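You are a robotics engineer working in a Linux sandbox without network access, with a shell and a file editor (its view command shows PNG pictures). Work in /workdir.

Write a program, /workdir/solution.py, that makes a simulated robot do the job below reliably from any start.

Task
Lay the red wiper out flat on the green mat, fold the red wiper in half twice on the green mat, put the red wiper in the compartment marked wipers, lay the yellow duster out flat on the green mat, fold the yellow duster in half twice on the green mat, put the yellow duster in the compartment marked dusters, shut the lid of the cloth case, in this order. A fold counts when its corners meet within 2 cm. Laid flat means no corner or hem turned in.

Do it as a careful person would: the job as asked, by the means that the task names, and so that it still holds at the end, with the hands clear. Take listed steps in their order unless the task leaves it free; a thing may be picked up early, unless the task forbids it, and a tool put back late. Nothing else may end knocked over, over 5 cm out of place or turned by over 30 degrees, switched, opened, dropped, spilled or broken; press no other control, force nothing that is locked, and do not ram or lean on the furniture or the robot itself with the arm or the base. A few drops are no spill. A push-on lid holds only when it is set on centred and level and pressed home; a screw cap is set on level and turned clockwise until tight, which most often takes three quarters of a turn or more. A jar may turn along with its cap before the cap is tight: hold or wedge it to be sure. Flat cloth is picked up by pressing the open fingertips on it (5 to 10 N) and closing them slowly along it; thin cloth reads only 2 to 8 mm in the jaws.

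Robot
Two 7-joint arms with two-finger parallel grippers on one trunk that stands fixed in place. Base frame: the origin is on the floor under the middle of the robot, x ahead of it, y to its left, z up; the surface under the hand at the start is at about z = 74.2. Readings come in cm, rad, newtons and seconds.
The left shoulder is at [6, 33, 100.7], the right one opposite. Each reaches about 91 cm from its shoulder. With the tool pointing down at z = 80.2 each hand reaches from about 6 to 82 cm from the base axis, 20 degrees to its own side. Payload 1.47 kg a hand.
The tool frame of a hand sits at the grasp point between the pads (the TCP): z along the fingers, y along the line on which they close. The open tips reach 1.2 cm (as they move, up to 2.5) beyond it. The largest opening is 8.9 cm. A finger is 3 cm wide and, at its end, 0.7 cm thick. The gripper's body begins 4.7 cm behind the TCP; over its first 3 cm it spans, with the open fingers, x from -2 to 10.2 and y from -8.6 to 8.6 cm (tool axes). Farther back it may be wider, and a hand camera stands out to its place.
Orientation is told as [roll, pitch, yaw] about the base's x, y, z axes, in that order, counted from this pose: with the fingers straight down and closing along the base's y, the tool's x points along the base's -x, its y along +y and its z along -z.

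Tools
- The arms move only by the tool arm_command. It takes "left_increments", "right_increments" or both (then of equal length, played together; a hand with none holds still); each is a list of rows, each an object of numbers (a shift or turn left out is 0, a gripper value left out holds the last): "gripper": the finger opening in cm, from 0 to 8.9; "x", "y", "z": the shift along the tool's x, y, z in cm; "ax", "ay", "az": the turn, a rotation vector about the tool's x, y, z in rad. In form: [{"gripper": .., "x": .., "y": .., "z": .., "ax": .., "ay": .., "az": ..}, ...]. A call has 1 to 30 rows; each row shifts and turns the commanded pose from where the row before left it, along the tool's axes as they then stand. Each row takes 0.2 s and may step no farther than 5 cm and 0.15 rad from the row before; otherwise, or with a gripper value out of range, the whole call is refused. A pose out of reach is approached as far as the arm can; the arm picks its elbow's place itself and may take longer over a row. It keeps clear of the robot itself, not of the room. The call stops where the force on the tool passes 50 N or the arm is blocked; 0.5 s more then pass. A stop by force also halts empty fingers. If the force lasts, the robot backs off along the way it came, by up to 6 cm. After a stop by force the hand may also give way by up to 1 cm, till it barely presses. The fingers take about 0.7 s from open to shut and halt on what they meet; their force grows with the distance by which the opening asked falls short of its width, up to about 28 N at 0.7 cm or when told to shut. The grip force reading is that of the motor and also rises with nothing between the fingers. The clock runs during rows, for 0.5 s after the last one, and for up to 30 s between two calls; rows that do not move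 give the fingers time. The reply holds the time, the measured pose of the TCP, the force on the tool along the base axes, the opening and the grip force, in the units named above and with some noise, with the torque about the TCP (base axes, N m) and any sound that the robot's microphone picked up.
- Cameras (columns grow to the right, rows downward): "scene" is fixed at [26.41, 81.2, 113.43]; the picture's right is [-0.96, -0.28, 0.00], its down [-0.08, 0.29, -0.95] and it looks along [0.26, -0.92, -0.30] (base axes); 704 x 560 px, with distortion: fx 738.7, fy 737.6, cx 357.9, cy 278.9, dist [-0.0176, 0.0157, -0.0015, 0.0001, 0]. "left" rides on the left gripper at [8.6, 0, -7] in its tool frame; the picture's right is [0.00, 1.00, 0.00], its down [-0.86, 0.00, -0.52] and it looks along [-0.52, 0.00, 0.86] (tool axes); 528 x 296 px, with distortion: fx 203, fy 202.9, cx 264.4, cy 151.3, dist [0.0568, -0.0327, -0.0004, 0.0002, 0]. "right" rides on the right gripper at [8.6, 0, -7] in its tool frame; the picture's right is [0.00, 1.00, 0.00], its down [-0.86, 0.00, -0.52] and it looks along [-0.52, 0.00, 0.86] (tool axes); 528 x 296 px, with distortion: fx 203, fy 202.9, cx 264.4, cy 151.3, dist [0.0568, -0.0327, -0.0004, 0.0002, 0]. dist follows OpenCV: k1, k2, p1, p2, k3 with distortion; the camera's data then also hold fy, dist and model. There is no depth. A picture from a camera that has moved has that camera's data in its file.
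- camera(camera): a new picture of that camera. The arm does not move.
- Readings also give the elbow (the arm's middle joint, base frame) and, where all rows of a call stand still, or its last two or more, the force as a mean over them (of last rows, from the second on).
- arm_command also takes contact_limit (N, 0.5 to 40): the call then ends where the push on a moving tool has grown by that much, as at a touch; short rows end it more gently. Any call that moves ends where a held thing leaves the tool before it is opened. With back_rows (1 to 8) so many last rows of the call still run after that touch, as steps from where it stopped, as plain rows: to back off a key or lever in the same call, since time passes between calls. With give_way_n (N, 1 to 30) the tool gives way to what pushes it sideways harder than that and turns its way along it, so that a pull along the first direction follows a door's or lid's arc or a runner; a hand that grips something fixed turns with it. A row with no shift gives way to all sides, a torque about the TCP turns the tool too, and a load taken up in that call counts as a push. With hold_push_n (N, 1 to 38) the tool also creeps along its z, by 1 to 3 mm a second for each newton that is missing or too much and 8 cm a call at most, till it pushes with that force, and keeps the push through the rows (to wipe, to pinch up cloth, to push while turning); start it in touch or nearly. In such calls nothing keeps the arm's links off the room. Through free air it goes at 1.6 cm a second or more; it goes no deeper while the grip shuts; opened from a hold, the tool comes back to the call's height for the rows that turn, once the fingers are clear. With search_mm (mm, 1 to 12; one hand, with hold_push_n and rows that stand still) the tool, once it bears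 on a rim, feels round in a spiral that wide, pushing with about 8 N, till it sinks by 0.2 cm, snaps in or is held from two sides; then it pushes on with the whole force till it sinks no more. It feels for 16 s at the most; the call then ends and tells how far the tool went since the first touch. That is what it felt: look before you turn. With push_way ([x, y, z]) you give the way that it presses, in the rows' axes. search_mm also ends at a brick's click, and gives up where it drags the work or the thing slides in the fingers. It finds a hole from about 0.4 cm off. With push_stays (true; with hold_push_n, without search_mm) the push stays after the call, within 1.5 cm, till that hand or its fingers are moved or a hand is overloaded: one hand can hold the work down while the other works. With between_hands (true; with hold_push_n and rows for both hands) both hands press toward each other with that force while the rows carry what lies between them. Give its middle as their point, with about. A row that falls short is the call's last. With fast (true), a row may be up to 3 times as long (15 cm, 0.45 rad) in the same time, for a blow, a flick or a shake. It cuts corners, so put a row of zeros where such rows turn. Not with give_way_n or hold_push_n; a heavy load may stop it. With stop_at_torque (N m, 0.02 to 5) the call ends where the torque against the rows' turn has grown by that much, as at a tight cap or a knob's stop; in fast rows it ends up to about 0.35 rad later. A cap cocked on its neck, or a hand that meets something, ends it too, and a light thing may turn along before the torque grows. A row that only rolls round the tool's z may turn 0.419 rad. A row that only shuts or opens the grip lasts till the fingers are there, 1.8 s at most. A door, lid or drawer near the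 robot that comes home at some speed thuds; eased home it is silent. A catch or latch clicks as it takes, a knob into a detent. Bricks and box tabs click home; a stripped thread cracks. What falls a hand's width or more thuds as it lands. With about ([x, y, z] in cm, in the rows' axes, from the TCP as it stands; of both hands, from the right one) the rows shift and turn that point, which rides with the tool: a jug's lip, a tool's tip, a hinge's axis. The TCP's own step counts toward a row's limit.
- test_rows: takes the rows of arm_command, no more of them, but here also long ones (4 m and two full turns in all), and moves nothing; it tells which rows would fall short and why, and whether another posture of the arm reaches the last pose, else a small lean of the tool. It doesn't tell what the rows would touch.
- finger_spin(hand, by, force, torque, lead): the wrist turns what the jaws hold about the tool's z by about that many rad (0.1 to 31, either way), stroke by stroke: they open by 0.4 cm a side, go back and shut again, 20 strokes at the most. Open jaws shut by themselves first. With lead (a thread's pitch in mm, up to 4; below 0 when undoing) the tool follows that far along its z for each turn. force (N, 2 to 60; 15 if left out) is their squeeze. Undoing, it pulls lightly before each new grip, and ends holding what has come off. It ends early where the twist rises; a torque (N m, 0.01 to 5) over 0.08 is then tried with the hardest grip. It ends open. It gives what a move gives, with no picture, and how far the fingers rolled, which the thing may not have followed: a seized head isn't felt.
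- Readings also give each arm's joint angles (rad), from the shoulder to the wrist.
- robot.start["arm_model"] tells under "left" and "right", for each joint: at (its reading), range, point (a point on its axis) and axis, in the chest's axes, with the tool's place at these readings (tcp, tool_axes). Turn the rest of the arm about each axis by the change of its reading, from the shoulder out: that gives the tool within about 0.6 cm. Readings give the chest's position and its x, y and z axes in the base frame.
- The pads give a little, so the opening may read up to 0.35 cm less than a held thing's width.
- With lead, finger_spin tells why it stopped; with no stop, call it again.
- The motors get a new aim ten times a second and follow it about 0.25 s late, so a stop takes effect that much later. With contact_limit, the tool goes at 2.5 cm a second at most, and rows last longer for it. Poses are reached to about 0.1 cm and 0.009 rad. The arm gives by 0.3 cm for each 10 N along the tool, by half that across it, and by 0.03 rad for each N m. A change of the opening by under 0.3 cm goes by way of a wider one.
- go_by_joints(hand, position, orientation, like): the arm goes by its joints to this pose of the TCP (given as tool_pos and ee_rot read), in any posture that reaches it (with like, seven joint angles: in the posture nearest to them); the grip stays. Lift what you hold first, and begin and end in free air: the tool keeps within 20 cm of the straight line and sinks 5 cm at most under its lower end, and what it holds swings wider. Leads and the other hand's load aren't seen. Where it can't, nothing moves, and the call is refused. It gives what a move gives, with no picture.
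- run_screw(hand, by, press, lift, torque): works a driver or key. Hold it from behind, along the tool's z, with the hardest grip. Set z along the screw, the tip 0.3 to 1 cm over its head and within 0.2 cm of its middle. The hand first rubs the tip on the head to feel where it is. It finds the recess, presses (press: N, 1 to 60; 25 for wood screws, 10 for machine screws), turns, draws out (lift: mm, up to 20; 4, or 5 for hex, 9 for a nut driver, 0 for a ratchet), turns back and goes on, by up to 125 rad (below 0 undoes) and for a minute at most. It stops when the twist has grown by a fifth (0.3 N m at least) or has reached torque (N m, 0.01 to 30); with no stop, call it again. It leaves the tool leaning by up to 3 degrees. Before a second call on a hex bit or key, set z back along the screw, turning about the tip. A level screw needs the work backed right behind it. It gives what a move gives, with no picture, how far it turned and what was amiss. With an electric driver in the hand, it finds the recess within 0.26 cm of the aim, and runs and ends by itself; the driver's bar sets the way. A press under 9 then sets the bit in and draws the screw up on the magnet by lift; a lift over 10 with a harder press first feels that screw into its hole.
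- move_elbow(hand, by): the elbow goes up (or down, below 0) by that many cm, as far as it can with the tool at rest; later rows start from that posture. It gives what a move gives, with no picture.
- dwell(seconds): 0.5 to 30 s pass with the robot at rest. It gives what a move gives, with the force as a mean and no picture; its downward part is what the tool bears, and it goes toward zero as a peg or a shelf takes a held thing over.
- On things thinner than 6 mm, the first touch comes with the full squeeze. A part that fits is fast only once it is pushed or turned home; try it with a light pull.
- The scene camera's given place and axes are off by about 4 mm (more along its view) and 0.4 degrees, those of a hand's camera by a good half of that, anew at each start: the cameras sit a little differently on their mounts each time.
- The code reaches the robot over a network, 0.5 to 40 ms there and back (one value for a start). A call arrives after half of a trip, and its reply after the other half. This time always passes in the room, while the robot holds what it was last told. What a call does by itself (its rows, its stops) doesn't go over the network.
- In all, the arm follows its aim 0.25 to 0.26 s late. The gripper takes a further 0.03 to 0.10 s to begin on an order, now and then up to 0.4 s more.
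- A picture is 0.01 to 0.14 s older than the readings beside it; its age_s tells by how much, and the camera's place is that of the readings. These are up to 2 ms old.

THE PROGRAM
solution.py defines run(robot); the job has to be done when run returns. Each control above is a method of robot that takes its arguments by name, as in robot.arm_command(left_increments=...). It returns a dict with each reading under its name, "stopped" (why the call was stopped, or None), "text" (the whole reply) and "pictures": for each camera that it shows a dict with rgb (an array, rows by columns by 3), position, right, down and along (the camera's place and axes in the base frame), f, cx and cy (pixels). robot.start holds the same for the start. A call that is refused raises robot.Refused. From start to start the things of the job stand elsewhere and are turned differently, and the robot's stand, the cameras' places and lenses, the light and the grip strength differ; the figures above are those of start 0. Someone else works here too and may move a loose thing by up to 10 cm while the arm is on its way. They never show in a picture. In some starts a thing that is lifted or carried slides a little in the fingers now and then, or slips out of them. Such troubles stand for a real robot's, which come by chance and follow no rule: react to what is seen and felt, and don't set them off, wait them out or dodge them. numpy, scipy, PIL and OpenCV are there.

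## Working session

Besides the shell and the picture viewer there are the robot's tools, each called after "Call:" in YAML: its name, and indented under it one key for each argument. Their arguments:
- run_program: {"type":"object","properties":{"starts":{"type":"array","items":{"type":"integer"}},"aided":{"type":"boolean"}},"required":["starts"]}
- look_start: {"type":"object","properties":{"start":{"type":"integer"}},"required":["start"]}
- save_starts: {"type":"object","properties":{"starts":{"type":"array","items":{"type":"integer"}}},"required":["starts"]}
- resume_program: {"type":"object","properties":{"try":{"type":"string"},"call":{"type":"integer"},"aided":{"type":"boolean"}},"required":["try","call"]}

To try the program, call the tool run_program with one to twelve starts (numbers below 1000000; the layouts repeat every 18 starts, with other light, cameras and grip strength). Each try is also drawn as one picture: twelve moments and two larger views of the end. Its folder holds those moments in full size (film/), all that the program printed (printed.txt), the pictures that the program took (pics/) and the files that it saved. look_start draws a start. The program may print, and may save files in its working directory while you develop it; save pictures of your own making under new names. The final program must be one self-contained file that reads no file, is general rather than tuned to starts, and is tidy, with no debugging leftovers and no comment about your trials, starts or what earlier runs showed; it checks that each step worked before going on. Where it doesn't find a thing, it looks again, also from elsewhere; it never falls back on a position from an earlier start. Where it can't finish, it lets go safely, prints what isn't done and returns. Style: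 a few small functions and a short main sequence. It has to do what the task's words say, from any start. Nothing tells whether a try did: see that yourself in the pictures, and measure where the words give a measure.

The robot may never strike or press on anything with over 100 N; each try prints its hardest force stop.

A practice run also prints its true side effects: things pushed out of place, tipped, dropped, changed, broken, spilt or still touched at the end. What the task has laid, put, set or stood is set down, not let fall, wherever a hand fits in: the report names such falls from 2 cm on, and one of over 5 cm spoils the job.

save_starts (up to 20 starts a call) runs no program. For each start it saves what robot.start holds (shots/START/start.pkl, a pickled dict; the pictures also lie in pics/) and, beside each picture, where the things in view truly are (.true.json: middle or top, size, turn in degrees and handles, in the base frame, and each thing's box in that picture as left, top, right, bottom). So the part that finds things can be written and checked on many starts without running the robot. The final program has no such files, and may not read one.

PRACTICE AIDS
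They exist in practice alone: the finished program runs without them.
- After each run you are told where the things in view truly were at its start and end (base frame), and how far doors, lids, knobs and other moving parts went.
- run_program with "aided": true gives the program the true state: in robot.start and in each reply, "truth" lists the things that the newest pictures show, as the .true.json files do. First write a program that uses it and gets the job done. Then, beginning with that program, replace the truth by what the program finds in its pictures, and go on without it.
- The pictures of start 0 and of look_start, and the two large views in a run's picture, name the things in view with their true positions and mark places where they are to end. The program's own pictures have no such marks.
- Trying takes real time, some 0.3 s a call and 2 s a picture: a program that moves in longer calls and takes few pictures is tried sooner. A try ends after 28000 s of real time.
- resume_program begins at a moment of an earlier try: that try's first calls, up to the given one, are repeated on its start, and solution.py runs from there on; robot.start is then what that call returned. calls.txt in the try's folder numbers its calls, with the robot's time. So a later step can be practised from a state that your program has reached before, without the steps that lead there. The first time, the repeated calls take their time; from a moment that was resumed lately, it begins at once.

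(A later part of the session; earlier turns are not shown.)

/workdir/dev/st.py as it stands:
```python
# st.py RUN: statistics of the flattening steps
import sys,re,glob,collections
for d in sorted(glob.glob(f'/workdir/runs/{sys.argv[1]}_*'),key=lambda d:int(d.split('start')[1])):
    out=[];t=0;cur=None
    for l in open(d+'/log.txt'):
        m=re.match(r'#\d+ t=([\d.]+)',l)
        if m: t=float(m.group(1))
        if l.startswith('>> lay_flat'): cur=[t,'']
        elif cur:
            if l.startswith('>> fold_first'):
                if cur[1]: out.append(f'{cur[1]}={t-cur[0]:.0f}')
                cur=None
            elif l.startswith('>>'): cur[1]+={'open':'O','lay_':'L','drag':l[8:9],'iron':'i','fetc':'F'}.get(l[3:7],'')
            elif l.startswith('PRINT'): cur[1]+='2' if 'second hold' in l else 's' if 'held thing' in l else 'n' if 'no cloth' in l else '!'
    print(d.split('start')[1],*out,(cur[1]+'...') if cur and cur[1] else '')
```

```bash
cd /workdir && cat src/b_case.py && cat src/spy.py
```

```text
# ---------------------------------------------------------------- the mat and the case

MAT_HALF = 21.2
CASE_HALF = np.array([9.7, 19.2])   # half its depth (front to hinge) and half its length
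CASE_HEIGHT = 4.5
HINGE = np.array([9.9, 4.7])        # from the middle of the foot: backward, up
LID = 20.9
LID_OPEN = np.radians(110)
FORK = 5.8                          # the opening with which the fingers straddle the lid


def find_mat(views):
    """The middle of the green mat, or None unless the pictures show all of its sides."""
    points = from_cells(np.argwhere(opened(sum(v.from_above(v.colour["green"]) for v in views) > 0.6, 7)))
    if len(points) * CELL ** 2 > 300:
        low, high = np.percentile(points, 0.1, axis=0), np.percentile(points, 99.9, axis=0)
        if np.abs((high - low) / 2 - MAT_HALF).max() < 1.5:
            return (low + high) / 2


def mat_border(view, mat):
    """The picture's points where the mat meets the bare table."""
    green, near_table = opened(view.colour["green"], 3), grown(view.colour["pale"], 7) & view.clear
    steps = [np.argwhere((np.diff(green, axis=a) != 0) & np.delete(near_table, 0, a)) + 0.5 * np.eye(2)[a] for a in (0, 1)]
    pixels = np.vstack(steps)[:, ::-1]
    pixels = pixels[np.abs(pixels[:, 0] - view.camera["cx"]) < 0.9 * view.camera["f"]]
    return pixels[np.abs(np.abs(on_plane(view.camera, pixels, TABLE) - mat).max(1) - MAT_HALF) < 1.5]


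def calibrate(rig, mat):
    """Finds how the right camera really sits, and the mat's exact place, from pictures taken with the hand turned three ways."""
    rig.mounts["right"] = np.zeros(6)
    views = [rig.look_down(mat + [0, side], 44, CLEAR, turn) for side, turn in
             ((min(-10, -16 - mat[1]), 1.9), (-2, np.pi), (min(8, 5 - mat[1]), 4.7))]
    borders = [(v.camera, mat_border(v, mat)) for v in views]
    if min(len(pixels) for _, pixels in borders) < 150:
        raise Trouble("too little of the mat is to be seen")

    def misfit(x):
        points = np.vstack([on_plane(remounted(camera, x[:6]), pixels, TABLE) for camera, pixels in borders]) - x[6:8]
        off = np.abs(points @ np.column_stack([way(x[10]), leftward(way(x[10]))])) - x[8:10]
        return np.r_[off.max(1), 20 * x[:3], 0.3 * x[3:6]]

    fit = least_squares(misfit, np.r_[np.zeros(6), mat, MAT_HALF, MAT_HALF, 0], loss="soft_l1", f_scale=0.15).x
    rig.mounts["right"], mat[:] = fit[:6], fit[6:8]


def on_case(case, points):
    """Points (toward the hinge, along it, up) of a case at (x, y, turn), in the base frame."""
    points, back = np.asarray(points, float), way(case[2])
    return np.concatenate([case[:2] + points[..., :1] * back + points[..., 1:2] * leftward(back),
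                           TABLE - 0.1 + points[..., 2:]], -1)


def on_lid(angle, out, side):
    return np.array([HINGE[0] - out * np.cos(angle), side, HINGE[1] + out * np.sin(angle)])


def case_faces(angle):
    """The outlines of the case's foot, walls and lid, in its own frame."""
    ring = np.array([[-1, -1], [-1, 1], [1, 1], [1, -1]]) * CASE_HALF
    faces = [[[*p, 0] for p in ring]]
    faces += [[[*a, 0], [*b, 0], [*b, CASE_HEIGHT], [*a, CASE_HEIGHT]] for a, b in zip(ring, np.roll(ring, 1, 0))]
    faces += [[on_lid(angle, out, side * CASE_HALF[1]) for out, side in ((0, -1), (0, 1), (LID, 1), (LID, -1))]]
    faces = np.array(faces, float)
    share = np.linspace(0, 1, 6, endpoint=False)[:, None]
    return (faces[:, :, None] * (1 - share) + np.roll(faces, -1, 1)[:, :, None] * share).reshape(len(faces), -1, 3)


def case_evidence(view):
    """+1 where the picture shows the case or what lies in it, -1 where it shows something else."""
    blue = opened(view.colour["blue"], 3)
    outlines, _ = cv2.findContours(blue, cv2.RETR_EXTERNAL, cv2.CHAIN_APPROX_SIMPLE)
    solid = cv2.drawContours(np.zeros_like(blue), outlines, -1, 1, -1) > 0
    other = view.colour["pale"] | view.colour["green"]
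    return (np.where(solid, 1, np.where(other, -1, 0)) * view.clear).astype(np.float32)


def case_shadow(view, case, angle):
    """The share of each pixel that a case with its lid at an angle would cover."""
    drawn = np.zeros(view.clear.shape, np.uint8)
    for outline in view.pixels(on_case(case, case_faces(angle)))[0]:
        cv2.fillPoly(drawn, [np.int32(np.clip(outline, -2000, 2000) * 16)], 255, cv2.LINE_AA, 4)
    return drawn / np.float32(255)


def case_overlap(views, case, angle):
    """The overlap, from 0 to 1, of a case standing there with the patch that the pictures show in its place."""
    both = either = 0
    for view in views:
        signs, drawn = case_evidence(view), case_shadow(view, case, angle) > 0.5
        parts = cv2.connectedComponents(np.uint8(signs > 0))[1]
        patch = np.isin(parts, parts[drawn & (signs > 0)])
        both, either = both + (patch & drawn).sum(), either + (patch | drawn & (signs < 0)).sum()
    return both / max(either, 3000)


def rough_cases(views, evidence, angle):
    """For every way that the case may be turned, its best place in a coarse search of the whole table."""
    body = [[a, b, 2.0] for a in (-8, 0, 8) for b in (-17, -8, 0, 8, 17)]
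    spots = np.array(body + [on_lid(angle, out, b) for out in (9, 18) for b in (-17, -8, 0, 8, 17)])
    maps = {z: sum(v.from_above(e, TABLE + z) for v, e in zip(views, evidence)) for z in set(spots[:, 2])}
    places = np.stack(np.meshgrid(np.arange(34, 86, 1.5), np.arange(-70, 30, 1.5)), -1)
    for turn in np.radians(np.arange(0, 360, 10)):
        offsets = on_case(np.array([0, 0, turn]), spots)[:, :2]
        score = sum(maps[z][tuple(np.int32(to_cells(places + d)).transpose(2, 0, 1))] for d, z in zip(offsets, spots[:, 2]))
        yield np.array([*places.reshape(-1, 2)[gaussian_filter(score, 1.5).argmax()], turn])


def fit_case(views, angle=LID_OPEN, overlap=0.93):
    """The (x, y, turn) of the case with its lid at an angle, or None unless the pictures bear it out."""
    evidence = [case_evidence(v) for v in views]

    def misfit(case):
        return -sum(cv2.sumElems(case_shadow(view, case, angle) * signs)[0] for view, signs in zip(views, evidence))

    def refined(case, size):
        simplex = case + np.vstack([np.zeros(3), np.diag([size, size, size / 20])])
        return minimize(misfit, case, method="Nelder-Mead", options={"initial_simplex": simplex, "xatol": size / 25, "fatol": 5}).x

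    case = refined(min((refined(c, 3.0) for c in sorted(rough_cases(views, evidence, angle), key=misfit)[:4]), key=misfit), 0.8)
    seen = np.any([v.sample(v.clear, on_case(case, case_faces(angle)[:1])) > 0.5 for v in views], 0).mean()
    return case if case_overlap(views, case, angle) > overlap and seen > 0.7 else None


def survey(rig):
    """Finds the mat and the case."""
    views = [View(rig.robot.start["pictures"][h]) for h in HANDS] + [rig.look_down(LOOKOUTS[0], 54, CLEAR)]
    for spot in LOOKOUTS[1:]:
        views.append(rig.look_down(spot, 54, CLEAR))
        mat, case = find_mat(views), fit_case(views)
        if mat is not None and case is not None:
            return mat, case
    raise Trouble("the mat or the case is not to be seen")


def find_case(rig, guess):
    """Looks for the open case where it is thought to be, then all over the table."""
    views = []
    for spot in [guess[:2] + [4, 0], *LOOKOUTS]:
        views.append(rig.look_down(spot, 50, CLEAR))
        case = fit_case(views)
        if case is not None and np.linalg.norm(case[:2] - spot) > 12:
            case = fit_case([rig.look_down(case[:2] + [4, 0], 50, CLEAR)])
        if case is not None:
            return case
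    raise Trouble("the open case is not to be seen")


def carry_case(rig, case, goal, turning_spot):
    """Lifts the case a little by its divider, turns it over a free spot and sets it down at the goal."""
    first, last = (aim("right", c[:2] + 2.0 * way(c[2]), TABLE + 4.4, c[2]) for c in (case, goal))
    rig.travel({"right": shifted(first, z=6)}, CLEAR, grip=2.8)
    if case_overlap([rig.look("right")], case, LID_OPEN) < 0.9 or not rig.move({"right": [first]}, contact_limit=8):
        raise Trouble("the case is no longer where it was seen")
    rig.grip(["right"], 0)
    rig.rise(["right"], 2.0, 5)
    if not rig.holds("right") or rig.state["right_ft_force"][2] > -4:
        raise Trouble("the case has not come up with the hand")
    stops = [pose(turning_spot, first[2], p[3]) for p in (first, last) if abs(last[3] - first[3]) > 0.4] + [last]
    rig.move({"right": [shifted(p, z=2.0) for p in stops]}, 12)
    rig.move({"right": [shifted(last, z=-0.6)]}, contact_limit=14)
    rig.grip(["right"], 2.0)
    rig.rise(["right"], 7)


def move_case(rig, mat, case, goal):
    """Carries the case till it is seen to stand at the goal. The array `case` follows its place."""
    for _ in range(4):
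        case[:] = find_case(rig, case)
        if np.linalg.norm(case[:2] - goal[:2]) < 2 and abs(wrapped(case[2] - goal[2])) < 0.2:
            return
        carry_case(rig, case, goal, np.array([max(mat[0], 50), mat[1] - 35]))
        case[:] = goal
    raise Trouble("the case does not get to its place")


def lid_path(hand, case, side, slant, flip):
    """The poses by which the open fingers straddle the lid's front edge (side 0) or a side edge, and lead it down."""
    path = []
    for angle in np.linspace(LID_OPEN, 0.1, 22):
        out, under = np.array([-np.cos(angle), 0, np.sin(angle)]), np.array([-np.sin(angle), 0, -np.cos(angle)])
        spot = on_lid(angle, LID - 3 * abs(side), side * CASE_HALF[1])
        finger = unit([0.7 * slant - 0.3, -side, -1] if side else [np.interp(angle, [0.3, 1.57], [0.9, 0]), slant, -1])
        jaw = flip * unit(np.cross(out if side else [0, 1, 0], finger))
        spot -= np.interp(angle, [1.1, 1.57], [FORK / 2, 0]) * jaw * np.sign(jaw @ under)
        spot += (np.interp(angle, [0, 1.2], [1.4, 2.5]) - tips(FORK)) * finger
        place, frame = on_case(case, spot), Rotation.from_euler("z", case[2]).apply([np.cross(jaw, finger), jaw, finger]).T
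        path.append(pose_of(place, frame, bearing(outward(hand, place)) + LEAST_TURN[hand] + np.pi))
    back, away = -6 * axes(path[0])[:, 2], 3.0 * (side * leftward(way(case[2])) if side else -way(case[2]))
    return [shifted(path[0], back[:2], back[2]), *path, shifted(path[-1], away, -1.5), shifted(path[-1], 1.3 * away, 4)]


def awkwardness(hand, mat, path):
    """How near a path takes the arm to its limits and to the other arm, and the hand to the table or the wall behind it."""
    hull = np.array([p[:3] + np.array([[11, 0, -7], [0, 7.5, -6], [0, -7.5, -6], [0, 0, -30]]) @ axes(p).T for p in path])
    spans, turn = [stretch(hand, p) for p in path], max(abs(twist(hand, p)) for p in path)
    crowding = 36 - np.linalg.norm(hull - SHOULDER[hand] * [1, -1, 1], axis=-1).min()
    excess = [max(spans) - 61, 30 - min(spans), 10 * (turn - 2.4), crowding, TABLE + 2.5 - hull[..., 2].min(), hull[..., 0].max() - mat[0] - 31]
    return np.maximum(excess, 0).sum() + 0.3 * turn


def shut_lid(rig, mat, case):
    """Leads the lid down between the open fingers, and checks that the case is shut."""
    plans = [(hand, lid_path(hand, case, side, slant, flip), 0.5 * abs(side) + abs(slant))
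             for hand, side, slant, flip in product(HANDS, (0, 1, -1), (0, 0.5, -0.5, 1, -1), (1, -1))]
    hand, path = cheapest([(cost + awkwardness(hand, mat, path), (hand, path)) for hand, path, cost in plans])[1]
    rig.travel({hand: path[0]}, CLEAR, grip=FORK)
    if not (rig.move({hand: path[1:2]}, contact_limit=8) and rig.move({hand: path[2:]}, contact_limit=14)):
        back = -6 * axes(rig.where(hand))[:, 2]
        rig.move({hand: [shifted(rig.where(hand), back[:2], back[2])]}, 8)
    if not is_shut(rig, case):
        case[:] = find_case(rig, case)
        raise Trouble("the lid is not shut")


def is_shut(rig, case):
    """Whether the case is seen with its lid down and no cloth showing."""
    view = rig.look_down(case[:2] + [4, 0], 50, CLEAR)
    found = fit_case([view], angle=0.0, overlap=0.78)
    return found is not None and max(view.sample(view.colour[c], on_case(found, case_faces(0.0))).mean() for c in ("red", "yellow")) < 0.05


# ================================================================ development hooks
import os, glob, builtins, traceback
START = int(os.getcwd().split('start')[-1].split('_')[0]) if 'start' in os.getcwd() else -1
def _r(x):
    if isinstance(x, (np.ndarray, float, np.floating)): return np.round(np.asarray(x, float), 2).tolist()
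    if isinstance(x, (tuple, list)): return [_r(y) for y in x]
    if isinstance(x, Outline):
        d = X
        return f'area={x.area:.0f} whole={x.whole} mid={_r(x.middle)} short={x.shortages(X).max():.1f}/{x.shortages(Y).max():.1f} size={_r(np.r_[x.lengths(d), x.lengths(leftward(d))])} blunt={len(x.blunt_corners())} flaw={x.flaw():.2f}'
    if isinstance(x, dict): return {k: _r(v) for k, v in x.items()}
    return x
def log(*a):
    with open('log.txt', 'a') as f: builtins.print(*[_r(x) for x in a], file=f)
def print(*a):
    log('PRINT', *a)
    if a[0].startswith(('Done', 'Giving')): builtins.print(a[0][:150])
class Spy:
    def __init__(self, robot):
        self.r = robot; self.start = robot.start; self.Refused = robot.Refused; self.n = 0; self.t0 = time.time(); self.truth = {}
    def __getattr__(self, name):
        def call(**kw):
            try: r = getattr(self.r, name)(**kw)
            except self.Refused as e:
                log('REFUSED', name, str(e)[:200]); raise
            self.n += 1
            for t in r.get('truth') or []: self.truth[t['name']] = t
            if name == 'camera':
                log(f'#{self.n} pic', max(glob.glob('pics/*.png'), key=lambda f: int(f[5:].split('_')[0])), *([] if kw['camera'] == 'scene' else [Rig.where(RIG, kw['camera']), RIG.opening(kw['camera'])]))
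            elif 'time_s' in r:
                hs = [h for h in HANDS if h + '_increments' in kw or kw.get('hand') == h] or HANDS
                log(f"#{self.n} t={r['time_s']} real={time.time()-self.t0:.0f}", '' if name == 'arm_command' else name, *[f"{h[0]}:{r[h+'_tool_pos']} f={r[h+'_ft_force']} w={r[h+'_gripper_width']} q={np.round(r[h+'_joint angles'],1).tolist()} ez={r[h+'_elbow'][2]:.0f}".replace(', ', ',') for h in hs], str(r['stopped'] or '')[:110], *[l for l in r['text'].split('\n') if 'sound' in l or 'short' in l or 'heard' in l])
            return r
        return call
def _wrap(name, enter):
    f = globals()[name]
    def g(*a, **k):
        if enter: log('>>', name + (f"{'+-'[int(a[2].sum() < 0)]}{'xy'[int(a[2][1] != 0)]}{a[3]:.0f}" if name == 'drag' else ''))
        out = f(*a, **k)
        if not enter: log('==', name, out, *([(t['centre'], t['yaw']) for t in [RIG.robot.truth.get('cloth case')] if t] if name == 'fit_case' else []))
        if name == 'calibrate': log('MOUNT', json.dumps(RIG.mounts['right'].tolist()), a[1], RIG.robot.truth.get('green mat', {}).get('top'))
        return out
    g.__name__ = name; globals()[name] = g
import json
for _n in 'find_cloth fit_case find_mat is_shut'.split(): _wrap(_n, False)
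for _n in 'calibrate carry_case open_up lay_out drag iron fetch lay_flat fold_first fold_second fold_down take_by_fold stow shut_lid put_away'.split(): _wrap(_n, True)
def closeup(rig, colour, packet, z):
    sense = 1 if colour == 'red' else -1
    fr = packet.frame(); tip = fr[np.argmax(fr @ [-sense, -1])]
    log('CLOSE', tip, z)
    rig.look_down(tip + [2 * sense, 2], 19, LOW if z < TABLE + 0.8 else CLEAR, np.pi if sense < 0 else 2 * np.pi)
    rig.rise(['right'], 22)
_find_cloth = find_cloth
def find_cloth(rig, colour, spot, distance, height=LOW, z=TABLE + 0.3):
    out = _find_cloth(rig, colour, spot, distance, height, z)
    if (distance == 26 or z > TABLE + 0.8) and out.area < 330 and np.linalg.norm(out.middle - spot) < 4:
        with suppress(Trouble): closeup(rig, colour, out, z)
    return out
_init = Rig.__init__
def _rig_init(self, robot):
    global RIG
    RIG = self; _init(self, Spy(robot))
Rig.__init__ = _rig_init
_run = run
def run(robot):
    try: (experiment if 'experiment' in globals() else _run)(robot)
    except Exception:
        log('CRASH', traceback.format_exc()); builtins.print(traceback.format_exc()[-300:])
```

```bash
cd /workdir && cat dev/x3.py && echo ------- && cat dev/x5.py && echo ------- && sed -n '/folding and stowing/,/the job/p' src_025/c_cloth.py
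```

```text
VARIANTS = [('B', 4.4, 'land', 2.4), ('C', 6.0, 'land', 2.4), ('D', 6.0, 'land', 3.6), ('E', 4.4, 'low', 2.2), ('F', 6.0, 'low', 2.2)]
def fold_second(rig, mat, colour, strip, sense, variant):
    name, gather, mode, landing = variant
    log('>>', 'fold_second' + name)
    hem, fold = strip.threads(leftward(way(STRIP))).mean(1)
    inward = unit(fold - hem)
    hem, bared = bare_hem(rig, colour, hem - 2.0 * inward, inward)
    def on_hem(depth, z):
        return aim("right", hem + depth * inward, PINCH_Z + z, bearing(inward))
    dz = tips(gather) - tips(PINCH)
    poses = {"left": aim("left", fold + 1.4 * inward, PINCH_Z + 0.1 + dz, bearing(-inward)), "right": on_hem(bared - 1.9, 0.1 + dz)}
    hover(rig, poses, gather)
    descend(rig, poses)
    stroke(rig, {h: Grasp(p, 0) for h, p in poses.items()}, gather, 0, PRESS)
    check_hold(rig, HANDS)
    rig.move({"right": [on_hem(bared - 1.9, 0.3)]}, 5)
    rig.grip(["right"], landing)
    if mode == 'land':
        rig.move({"right": [on_hem(bared - 1.9, 4.2), on_hem(bared + 0.2, 4.2)]}, 6)
    else:
        rig.move({"right": [on_hem(bared - 1.9, 0.7), on_hem(bared + 0.2, 0.7)]}, 5)
    log('SNAP a'); rig.look('right')
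    slide(rig, {"right": on_hem(bared + 0.2, 0.2)}, -(bared + 0.2) * inward, 5.0)
    log('SNAP b'); rig.look('right')
    stroke(rig, {"right": Grasp(None, 0)}, landing, 0, 5.0)
    rig.grip(HANDS, 0)
    log('SNAP c'); rig.look('right')
    rig.move({h: [shifted(rig.where(h), z=TABLE + 5.2 - rig.where(h)[2])] for h in HANDS}, 5, grip=0)
    log('SNAP d'); rig.look('right')
    check_hold(rig, HANDS)
    spot = np.clip([47.5, 10.0], mat - 11.5, mat + 11.5)
    fold_down(rig, spot, 0.0, sense)
    return find_cloth(rig, colour, spot, 26, LOW, TABLE + 0.6)

class Late(Exception): pass
_lay_out = lay_out
def lay_out(rig, *a):
    if time.time() - rig.robot.t0 > 5400: raise Late()
    return _lay_out(rig, *a)
def experiment(robot):
    rig = Rig(robot)
    rig.retreat()
    mat, home = persist(rig, survey)
    case = home.copy()
    colour, sense = (("red", 1), ("yellow", -1))[START % 2]
    park_case(rig, mat, case)
    persist(rig, calibrate, mat)
    spot, k = mat + [0.0, 38.0], START
    with suppress(Late):
        while time.time() - rig.robot.t0 < 5200:
            try:
                cloth = lay_flat(rig, mat, colour, spot)
                spot = mat
                strip = fold_first(rig, mat, colour, cloth)
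                k += 1
                fold_second(rig, mat, colour, strip, sense, VARIANTS[k % 5])
            except Trouble as e:
                log('FAILED', e); rig.retreat()
    rig.retreat()
-------
VARIANT = {}
class Late(Exception): pass
_lay_out, _open_up = lay_out, open_up
def lay_out(rig, *a):
    if time.time() - rig.robot.t0 > 2300: raise Late()
    return _lay_out(rig, *a)
def experiment(robot):
    rig = Rig(robot)
    rig.retreat()
    mat, home = persist(rig, survey)
    case = home.copy()
    colour, sense = (("red", 1), ("yellow", -1))[START % 2]
    park_case(rig, mat, case)
    persist(rig, calibrate, mat)
    spot, k = mat + [0.0, 38.0], ORDER.index(START) // 2
    with suppress(Late):
        while time.time() - rig.robot.t0 < 2200:
            try:
                cloth = lay_flat(rig, mat, colour, spot)
                spot = mat
                VARIANT.update(together=k % 2, relay=(k // 2 + START) % 2); log('VARIANT', VARIANT); k += 1
                strip = fold_first(rig, mat, colour, cloth)
                packet = fold_second(rig, mat, colour, strip, sense)
                stow(rig, mat, case, colour, packet, sense)
                return
            except Trouble as e:
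                log('FAILED', e); rig.retreat()
                if abs(wrapped(case[2] + np.pi / 2)) > 0.3: return
ORDER = [0, 1, 2, 3, 4, 7, 8, 9, 10, 13, 14, 15]
-------
# ---------------------------------------------------------------- folding and stowing

STRIP = np.radians(60)   # the way the first fold faces, at which both arms have room for the second
FOLD_TRACK = [(-11, 14), (-8.5, 12.2), (-2.5, 7.2), (3.5, 2.7), (5.2, 1.6)]
STOW_TRACK = [(-6.5, 16), (-8.0, 14.8), (-8.0, 13.6), (-5.5, 12.3), (-0.5, 7.6), (3.7, 3.3), (5.0, 2.1)]


def fold_down(rig, goal, angle, sense):
    pair = Pair(rig)
    pair.bring(goal - sense * 11 * way(angle), angle, (16.5, 16.5), 10)
    pair.lay(goal, angle, sense, FOLD_TRACK)


def fold_first(rig, mat, colour, cloth):
    """Folds the flat cloth into a strip, and gives the strip's outline."""
    middles = cloth.threads(X).mean(1)
    heading = bearing(middles[0] - middles[1])
    pick(rig, {h: Grasp(aim(h, middle, PINCH_Z, heading), 0) for h, middle in zip(HANDS, middles)})
    spot = work_spot(mat, np.array([3.0, 5.0]))
    fold_down(rig, spot, STRIP, 1)
    strip = find_cloth(rig, colour, spot, 38)
    if np.abs(strip.lengths(way(STRIP)) - SIDE / 2).max() > 0.8 or np.abs(strip.lengths(leftward(way(STRIP))) - SIDE).max() > 1.2:
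        raise Trouble("the corners of the first fold do not meet")
    return strip


def bare_hem(rig, colour, spot, inward):
    """Slides the strip's upper layer back till a fingertip fits on the lower hem; gives that hem's middle and the width bared."""
    hold = aim("right", spot + 3.5 * inward, PINCH_Z, bearing(inward))
    hover(rig, {"right": hold}, PINCH)
    for _ in range(5):
        edge, bared = find_hems(rig.look("right"), colour, spot, inward)
        if 1.4 < bared < 2.5:
            return spot + edge * inward, bared
        press = pose(spot + (edge + bared + 2.0) * inward, PINCH_Z + 0.1, hold[3])
        slide(rig, {"right": press}, (1.9 - bared + 0.5 * np.sign(1.9 - bared)) * inward, 5.0)
        rig.move({"right": [shifted(rig.where("right"), z=1.5), shifted(hold, z=3.5)]}, 8)
    raise Trouble("the strip's lower hem cannot be bared")


def fold_second(rig, mat, colour, strip, sense):
    """Folds the strip into a packet whose new fold faces along x, in the given sense; gives the packet's outline.

    On the mat a pinch takes the top layer alone. So the open edge is pinched up by its bared lower hem,
    the upper layer is slid home over the ridge that this leaves, and the ridge is then taken with both layers.
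    """
    hem, fold = strip.threads(leftward(way(STRIP))).mean(1)
    inward = unit(fold - hem)
    hem, bared = bare_hem(rig, colour, hem - 2.0 * inward, inward)

    def on_hem(depth, z):
        return aim("right", hem + depth * inward, PINCH_Z + z, bearing(inward))

    poses = {"left": aim("left", fold + 1.4 * inward, PINCH_Z + 0.1, bearing(-inward)), "right": on_hem(bared - 1.9, 0.1)}
    hover(rig, poses, PINCH)
    descend(rig, poses)
    stroke(rig, {h: Grasp(p, 0) for h, p in poses.items()}, PINCH, 0, PRESS)
    check_hold(rig, HANDS)
    rig.move({"right": [on_hem(bared - 1.9, 0.3)]}, 5)
    rig.grip(["right"], 4.0)
    rig.move({"right": [on_hem(bared - 1.9, 0.9), on_hem(bared - 0.1, 0.9)]}, 5)
    slide(rig, {"right": on_hem(bared - 0.1, 0.2)}, -(bared + 0.2) * inward, 5.0)
    rig.move({"right": [on_hem(-0.2, 0.9), on_hem(1.2, 0.9), on_hem(1.2, 0.6)]}, 5)
    rig.grip(HANDS, 0)
    rig.move({h: [shifted(rig.where(h), z=TABLE + 5.2 - rig.where(h)[2])] for h in HANDS}, 5, grip=0)
    check_hold(rig, HANDS)
    spot = np.clip([47.5, 10.0], mat - 11.5, mat + 11.5)
    fold_down(rig, spot, 0.0, sense)
    return find_packet(rig, colour, spot, LOW, TABLE + 0.6)


def find_packet(rig, colour, spot, height, z):
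    """The twice folded cloth's outline, if its layers cover one another."""
    packet = find_cloth(rig, colour, spot, 26 if height == LOW else 34, height, z)
    if np.abs(np.array([packet.lengths(X), packet.lengths(Y)]) - SIDE / 2).max() > 1.8:
        raise Trouble("the packet's corners do not meet")
    return packet


def stow(rig, mat, case, colour, packet, sense):
    """Fetches the case, with the cloth's compartment next to the packet, and lays the packet in."""
    goal = np.array([max(mat[0] - 13.5, 45), packet.edge[:, 1].min() - 22.5, np.pi * (sense > 0)])
    persist(rig, move_case, mat, case, goal)
    packet = find_packet(rig, colour, packet.middle, CLEAR, TABLE + 0.6)
    left, right = packet.threads(sense * X)[::sense, 0]
    across = unit(left - right)
    ahead = -sense * leftward(across)
    grasps = {h: Grasp(aim(h, (left + right) / 2 - 0.85 * ahead + side * 6.4 * across, PINCH_Z + 0.5, bearing(-side * across),
                           -0.1 * ahead - side * 0.07 * across), sense * side) for h, side in zip(HANDS, (1, -1))}
    hover(rig, {h: g.pose for h, g in grasps.items()}, 3.8, 4, CLEAR)
    pinch(rig, grasps, 3.8)
    pair, angle = Pair(rig), wrapped(2 * case[2]) / 2
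    spot = on_case(case, [0, -sense * CASE_HALF[1] / 2, 0])[:2]
    pair.carry([(pair.centre - back * ahead, height) for back, height in ((2, 8), (6, 14), (8, 20))], pair.angle, 10)
    pair.carry([(spot - sense * 5 * way(angle), 20)], angle, 8)
    pair.lay(spot, angle, sense, STOW_TRACK, 7)
    if np.abs(find_packet(rig, colour, spot, CLEAR, TABLE + 1.0).edge - spot).max() > CASE_HALF[0] + 0.5:
        raise Trouble("the packet does not lie within its compartment")


# ---------------------------------------------------------------- the job
```

```bash
cd /workdir && nproc && python3 dev/st.py 027 | cut -c1-420 | head -30; python3 dev/ev.py 025 | cut -c1-200 | head -40; sed -n '/^def find_hems/,/^# ----/p' src_025/c_cloth.py
```

```text
2
0 OLLnOLO2O2OLLLxyLxxx=518 Lxxx=96 LLLLLxxyxiLxx=334 
1 OLLxy=132 
2 O2OLOLsLxyxyxyyLx=374 
3 OLOLLxyx=215 LLx=95 OLLLxyxyLxyxiLx=370 O2OLLxyx=177 
4 OLLLxyxi=202 
7 O2OLxLx=179 O2OLO2OLLxyx=291 OnOLOLLx=231 Lx=52 
8 OLLLxyx=199 OLLOLLLnO2OLOLLxyxxyxiLxiiLxiLxiiLxxyxxy...
9 OLLxiLxx=197 OLLxy=144 LxiLxx=135 O2OLxyyxyxyiLxxxiLxxyxxiLxyxx=568 
10 OLLxyxiLx=213 
13 OLLxyx=151 
14 OLLLxyx=189 
15 OLLLxyxyxyxy=277 O2O2OLLxyx=233 O2OLLxi=182 LLxi=104 
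0 #242 t553  FAILED a move was stopped (stopped in row 6 (left hand): the held thing lef
0 #612 t1388  [14.9 14.5 29.9 29.5] |2 w0.22/0.39 [15.3 15.6 14.7 14.6] [15.0 15.2 14.3 14.6] [15.3 7.2 19.0 23.5] [11.9 11.9 12.8 16.2] [20.7 12.7 15.9 14.1] [13.5 14.5 17.5 20.3]
1 #788 t1749  [14.7 14.8 29.9 30.2] |2 w0.24/0.34 [13.7 16.9 14.1 14.7]
2 #109 t246  [14.6 14.8 31.1 30.0] FAILED the corners of the first fold do not meet
2 #148 t342  [14.7 14.8 30.9 29.8] FAILED the corners of the first fold do not meet
2 #187 t434  [14.8 14.9 30.6 30.1] |2 FAILED a move was stopped (stopped in row 30 (right hand): the force on the
2 #689 t1608  [14.8 14.9 30.5 29.9] |2 w0.2/0.27 [16.3 14.8 17.1 15.1]
5 #508 t1169  FAILED a move was stopped (stopped in row 6 (right hand): the held thing le
5 #518 t1192  [13.9 15.0 30.6 29.9] FAILED the corners of the first fold do not meet
5 #535 t1236  FAILED the left arm fell short
5 #544 t1259  FAILED the left arm fell short
5 #556 t1285  FAILED the left arm fell short
5 #565 t1308  FAILED a move was stopped (stopped in row 21 (right hand): the force on the
5 #577 t1334  FAILED the left arm fell short
5 #587 t1358  FAILED the left arm fell short
5 #596 t1381  FAILED the left arm fell short
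5 #609 t1407  FAILED the left arm fell short
5 #619 t1433  FAILED the left arm fell short
5 #628 t1456  FAILED the left arm fell short
5 #640 t1482  FAILED the left arm fell short
5 #649 t1505  FAILED the left arm fell short
5 #658 t1528  FAILED the left arm fell short
5 #668 t1553  FAILED the left arm fell short
5 #677 t1576  FAILED the left arm fell short
5 #686 t1599  FAILED the left arm fell short
5 #696 t1623  FAILED the left arm fell short
5 #706 t1650  FAILED the left arm fell short
5 #718 t1675  FAILED the left arm fell short
5 #727 t1698  FAILED the left arm fell short
5 #736 t1717  FAILED the left arm fell short
5 #747 t1743  FAILED the left arm fell short
5 #756 t1766  FAILED the left arm fell short
5 #765 t1788  FAILED the left arm fell short
5 #775 t1814  FAILED the left arm fell short
5 #788 t1840  FAILED the left arm fell short
5 #797 t1864  FAILED the left arm fell short
5 #806 t1887  FAILED the left arm fell short
5 #815 t1910  FAILED the left arm fell short
5 #826 t1936  FAILED the left arm fell short
5 #835 t1960  FAILED the left arm fell short
def find_hems(view, colour, spot, inward):
    """How far inward of a spot a strip's edge lies, and how much of its lower layer shows: the upper hem draws a dark line on it."""
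    depth, t = np.arange(-3, 7, 0.05), np.arange(-2, 2, 0.1)
    points = level(spot + depth[:, None, None] * inward + t[:, None] * leftward(inward), TABLE + 0.3)
    edge = np.median(depth[(view.sample(view.colour[colour], points) > 0.5).argmax(0)])
    if abs(edge) > 2.5:
        raise Trouble("the strip's edge is not where it was seen")
    dip = gaussian_filter(np.log(view.sample(view.rgb[..., 0], points) + 1), (3, 3), order=(2, 0)) * 9
    dip[(depth < edge + 0.7) | (depth > edge + 3.6)] = 0
    lined = dip.max(0) > 0.02
    return edge, np.percentile(depth[dip.argmax(0)][lined], 35) + 0.15 - edge if lined.mean() > 0.5 else 0.0


# ---------------------------------------------------------------- cloth: handling
```

```bash
cd /workdir && cat dev/fake.py && cat dev/ev.py && cat dev/pz.py
```

```text
# kinematic stand-in: runs the fold/stow steps with ideal outlines, prints extreme stretch/twist and the least gap between the hands
import sys
src=''.join(open(f'/workdir/src/{f}.py').read() for f in ('a_core','b_case','c_cloth')); exec(src)
VARIANT={}
class Fake:
    class Refused(Exception): pass
    def __init__(s):
        s.p={h:resting(h) for h in HANDS}; s.w={h:8.9 for h in HANDS}; s.start=s.state(); s.reset()
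    def reset(s): s.ext=[99,0,0,99]
    def state(s):
        d={'stopped':None}
        for h,p in s.p.items():
            d[h+'_tool_pos']=p[:3].tolist(); d[h+'_ee_rot']=Rotation.from_matrix(axes(p)@TOOL_DOWN).as_euler('xyz').tolist()
            d[h+'_joint angles']=[0,0,0,1.5,0,1,(p[3]-bearing(outward(h,p))-np.pi)*(1 if h=='left' else -1)]; d[h+'_gripper_width']=max(s.w[h],.3); d[h+'_ft_force']=[0,0,-5]
        return d
    def body(s,h):
        p=s.p[h]; F=axes(p); B=[([0,0,1],1.7),([0,0,-6],3),([10,0,-8],2),([-3.5,0,-11],2),([0,0,-13],3.8),([0,0,-19],4),([0,0,-25],4.5)]
        pts=[(p[:3]+F@np.array(b),r) for b,r in B]; w=pts[-1][0]; u=unit(SHOULDER[h]-w)
        return pts+[(w+u*k+[0,0,max(k-7,0)*.5],4.5) for k in (7,13,19)]
    def arm_command(s,**kw):
        n=max(len(kw.get(h+'_increments',[])) for h in HANDS); assert n<=30
        for i in range(n):
            for h in HANDS:
                if h+'_increments' not in kw: continue
                r=kw[h+'_increments'][i]; p=s.p[h]; F=axes(p); v=[r.get(k,0) for k in 'xyz']; a=[r.get(k,0) for k in ('ax','ay','az')]
                assert np.linalg.norm(v)<=5 and np.linalg.norm(a)<=.15,(v,a)
                s.p[h]=q=pose_of(p[:3]+F@v,F@Rotation.from_rotvec(a).as_matrix(),p[3]); s.w[h]=r.get('gripper',s.w[h])
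                s.ext[:3]=min(s.ext[0],stretch(h,q)),max(s.ext[1],stretch(h,q)),max(s.ext[2],abs(twist(h,q)))
            s.ext[3]=min(s.ext[3],min(np.linalg.norm(a-b)-r-q for a,r in s.body('left') for b,q in s.body('right')))
        return s.state()
def box(c,a,b):
    o=Outline.__new__(Outline); t=np.linspace(0,1,120,endpoint=False)[:,None]; C=np.array([[-a,-b],[a,-b],[a,b],[-a,b]])/2+c
    o.edge=np.vstack([p+(q-p)*t for p,q in zip(C,np.roll(C,-1,0))]); o.middle=np.array(c,float); o.area=a*b; o.found=o.whole=True; return o
def find_cloth(rig,colour,spot,distance,height=LOW,z=0):
    rig.look_down(spot,distance,height)
    return box(spot-4*X,14.75,29.6) if distance==38 else box(spot,14.9,14.9)
Rig.look=lambda s,h:None
def move_case(rig,mat,case,goal): case[:]=goal; rig.travel({})
if __name__=='__main__':
  for m in [(58.8,-14),(43.8,11),(43.8,-14),(48.8,-4),(53.8,1)]:
    for k in (0,1):
        VARIANT.update(together=k,relay=k); sense=1-2*k
        mat=np.array(m,float); f=Fake(); rig=Rig(f); out=[]
        strip=fold_first(rig,mat,'red',box(work_spot(mat,4.5),29.6,29.6)); out.append(np.round(f.ext,1)); f.reset()
        pk=fold_second(rig,mat,'red',strip,sense); out.append(np.round(f.ext,1)); f.reset()
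        stow(rig,mat,np.zeros(3),'red',pk,sense); out.append(np.round(f.ext,1)); f.reset(); rig.retreat()
        print(m,k,*out)
# ev.py RUN : one line per fold cycle
import re,sys,glob
for d in sorted(glob.glob(f'/workdir/runs/{sys.argv[1]}_start*'),key=lambda d:int(d.split('start')[1])):
    L=open(d+'/log.txt').read().split('\n'); out=None; w=''; n=t=0
    for l in L:
        m=re.match(r'#(\d+) t=([\d.]+)',l)
        if m: n,t=m.group(1),float(m.group(2))
        if l.count(' w=')==2: w='/'.join(re.findall(r' w=([\d.]+)',l))
        if l.startswith('VARIANT'): var=''.join(k[0]+v for k,v in re.findall(r"'(\w+)': '?([\w.]+)",l))
        if l.startswith('>> fold_first'): out=[d.split('start')[1],f'#{n} t{t:.0f}',var if 'var' in dir() else '']; step='1'
        if out is None: continue
        if l.startswith('>> fold_second'): out.append('|2')
        if l.startswith('>> stow'): out.append('|S')
        if l.startswith('>> fold_down') and '|2' in out: out.append('w'+w)
        if l.startswith('>> take_by'): step='take'; k=0
        if step=='take' and l.startswith('#'):
            k+=1
            if k==7: out.append('w'+w); step=''
        m=re.match(r'== find_cloth area=(\d+).*mid=(\[.*?\]).*size=\[(.*?)\]',l)
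        if m: out.append(f"[{' '.join(f'{float(x):.1f}' for x in m.group(3).split(','))}]")
        if l.startswith(('FAILED','PRINT the','CRASH')): out.append(l[:75]); print(*out); out=None
        elif l.startswith(('>> put_away','>> shut_lid')): print(*out); out=None
    if out: print(*out)
# pz.py RUN V SC [starts] : big top views of packets of a fold-2 variant
import sys; B=sys.argv[1:]; sys.argv=['x',B[0],'#']
exec(open('/workdir/dev/pk.py').read().split('S.sort')[0])
T=[top(s['pic'],s['c'],TABLE+.6,9.5,float(B[2]),f"{s['v']} {s['st']}#{s['n']} {s['size']}",1.6) for s in S if s['v'] in B[1] and s['size'] and (len(B)<4 or s['st'] in B[3:])]
grid(T,3,'/workdir/dev/m.png')
```

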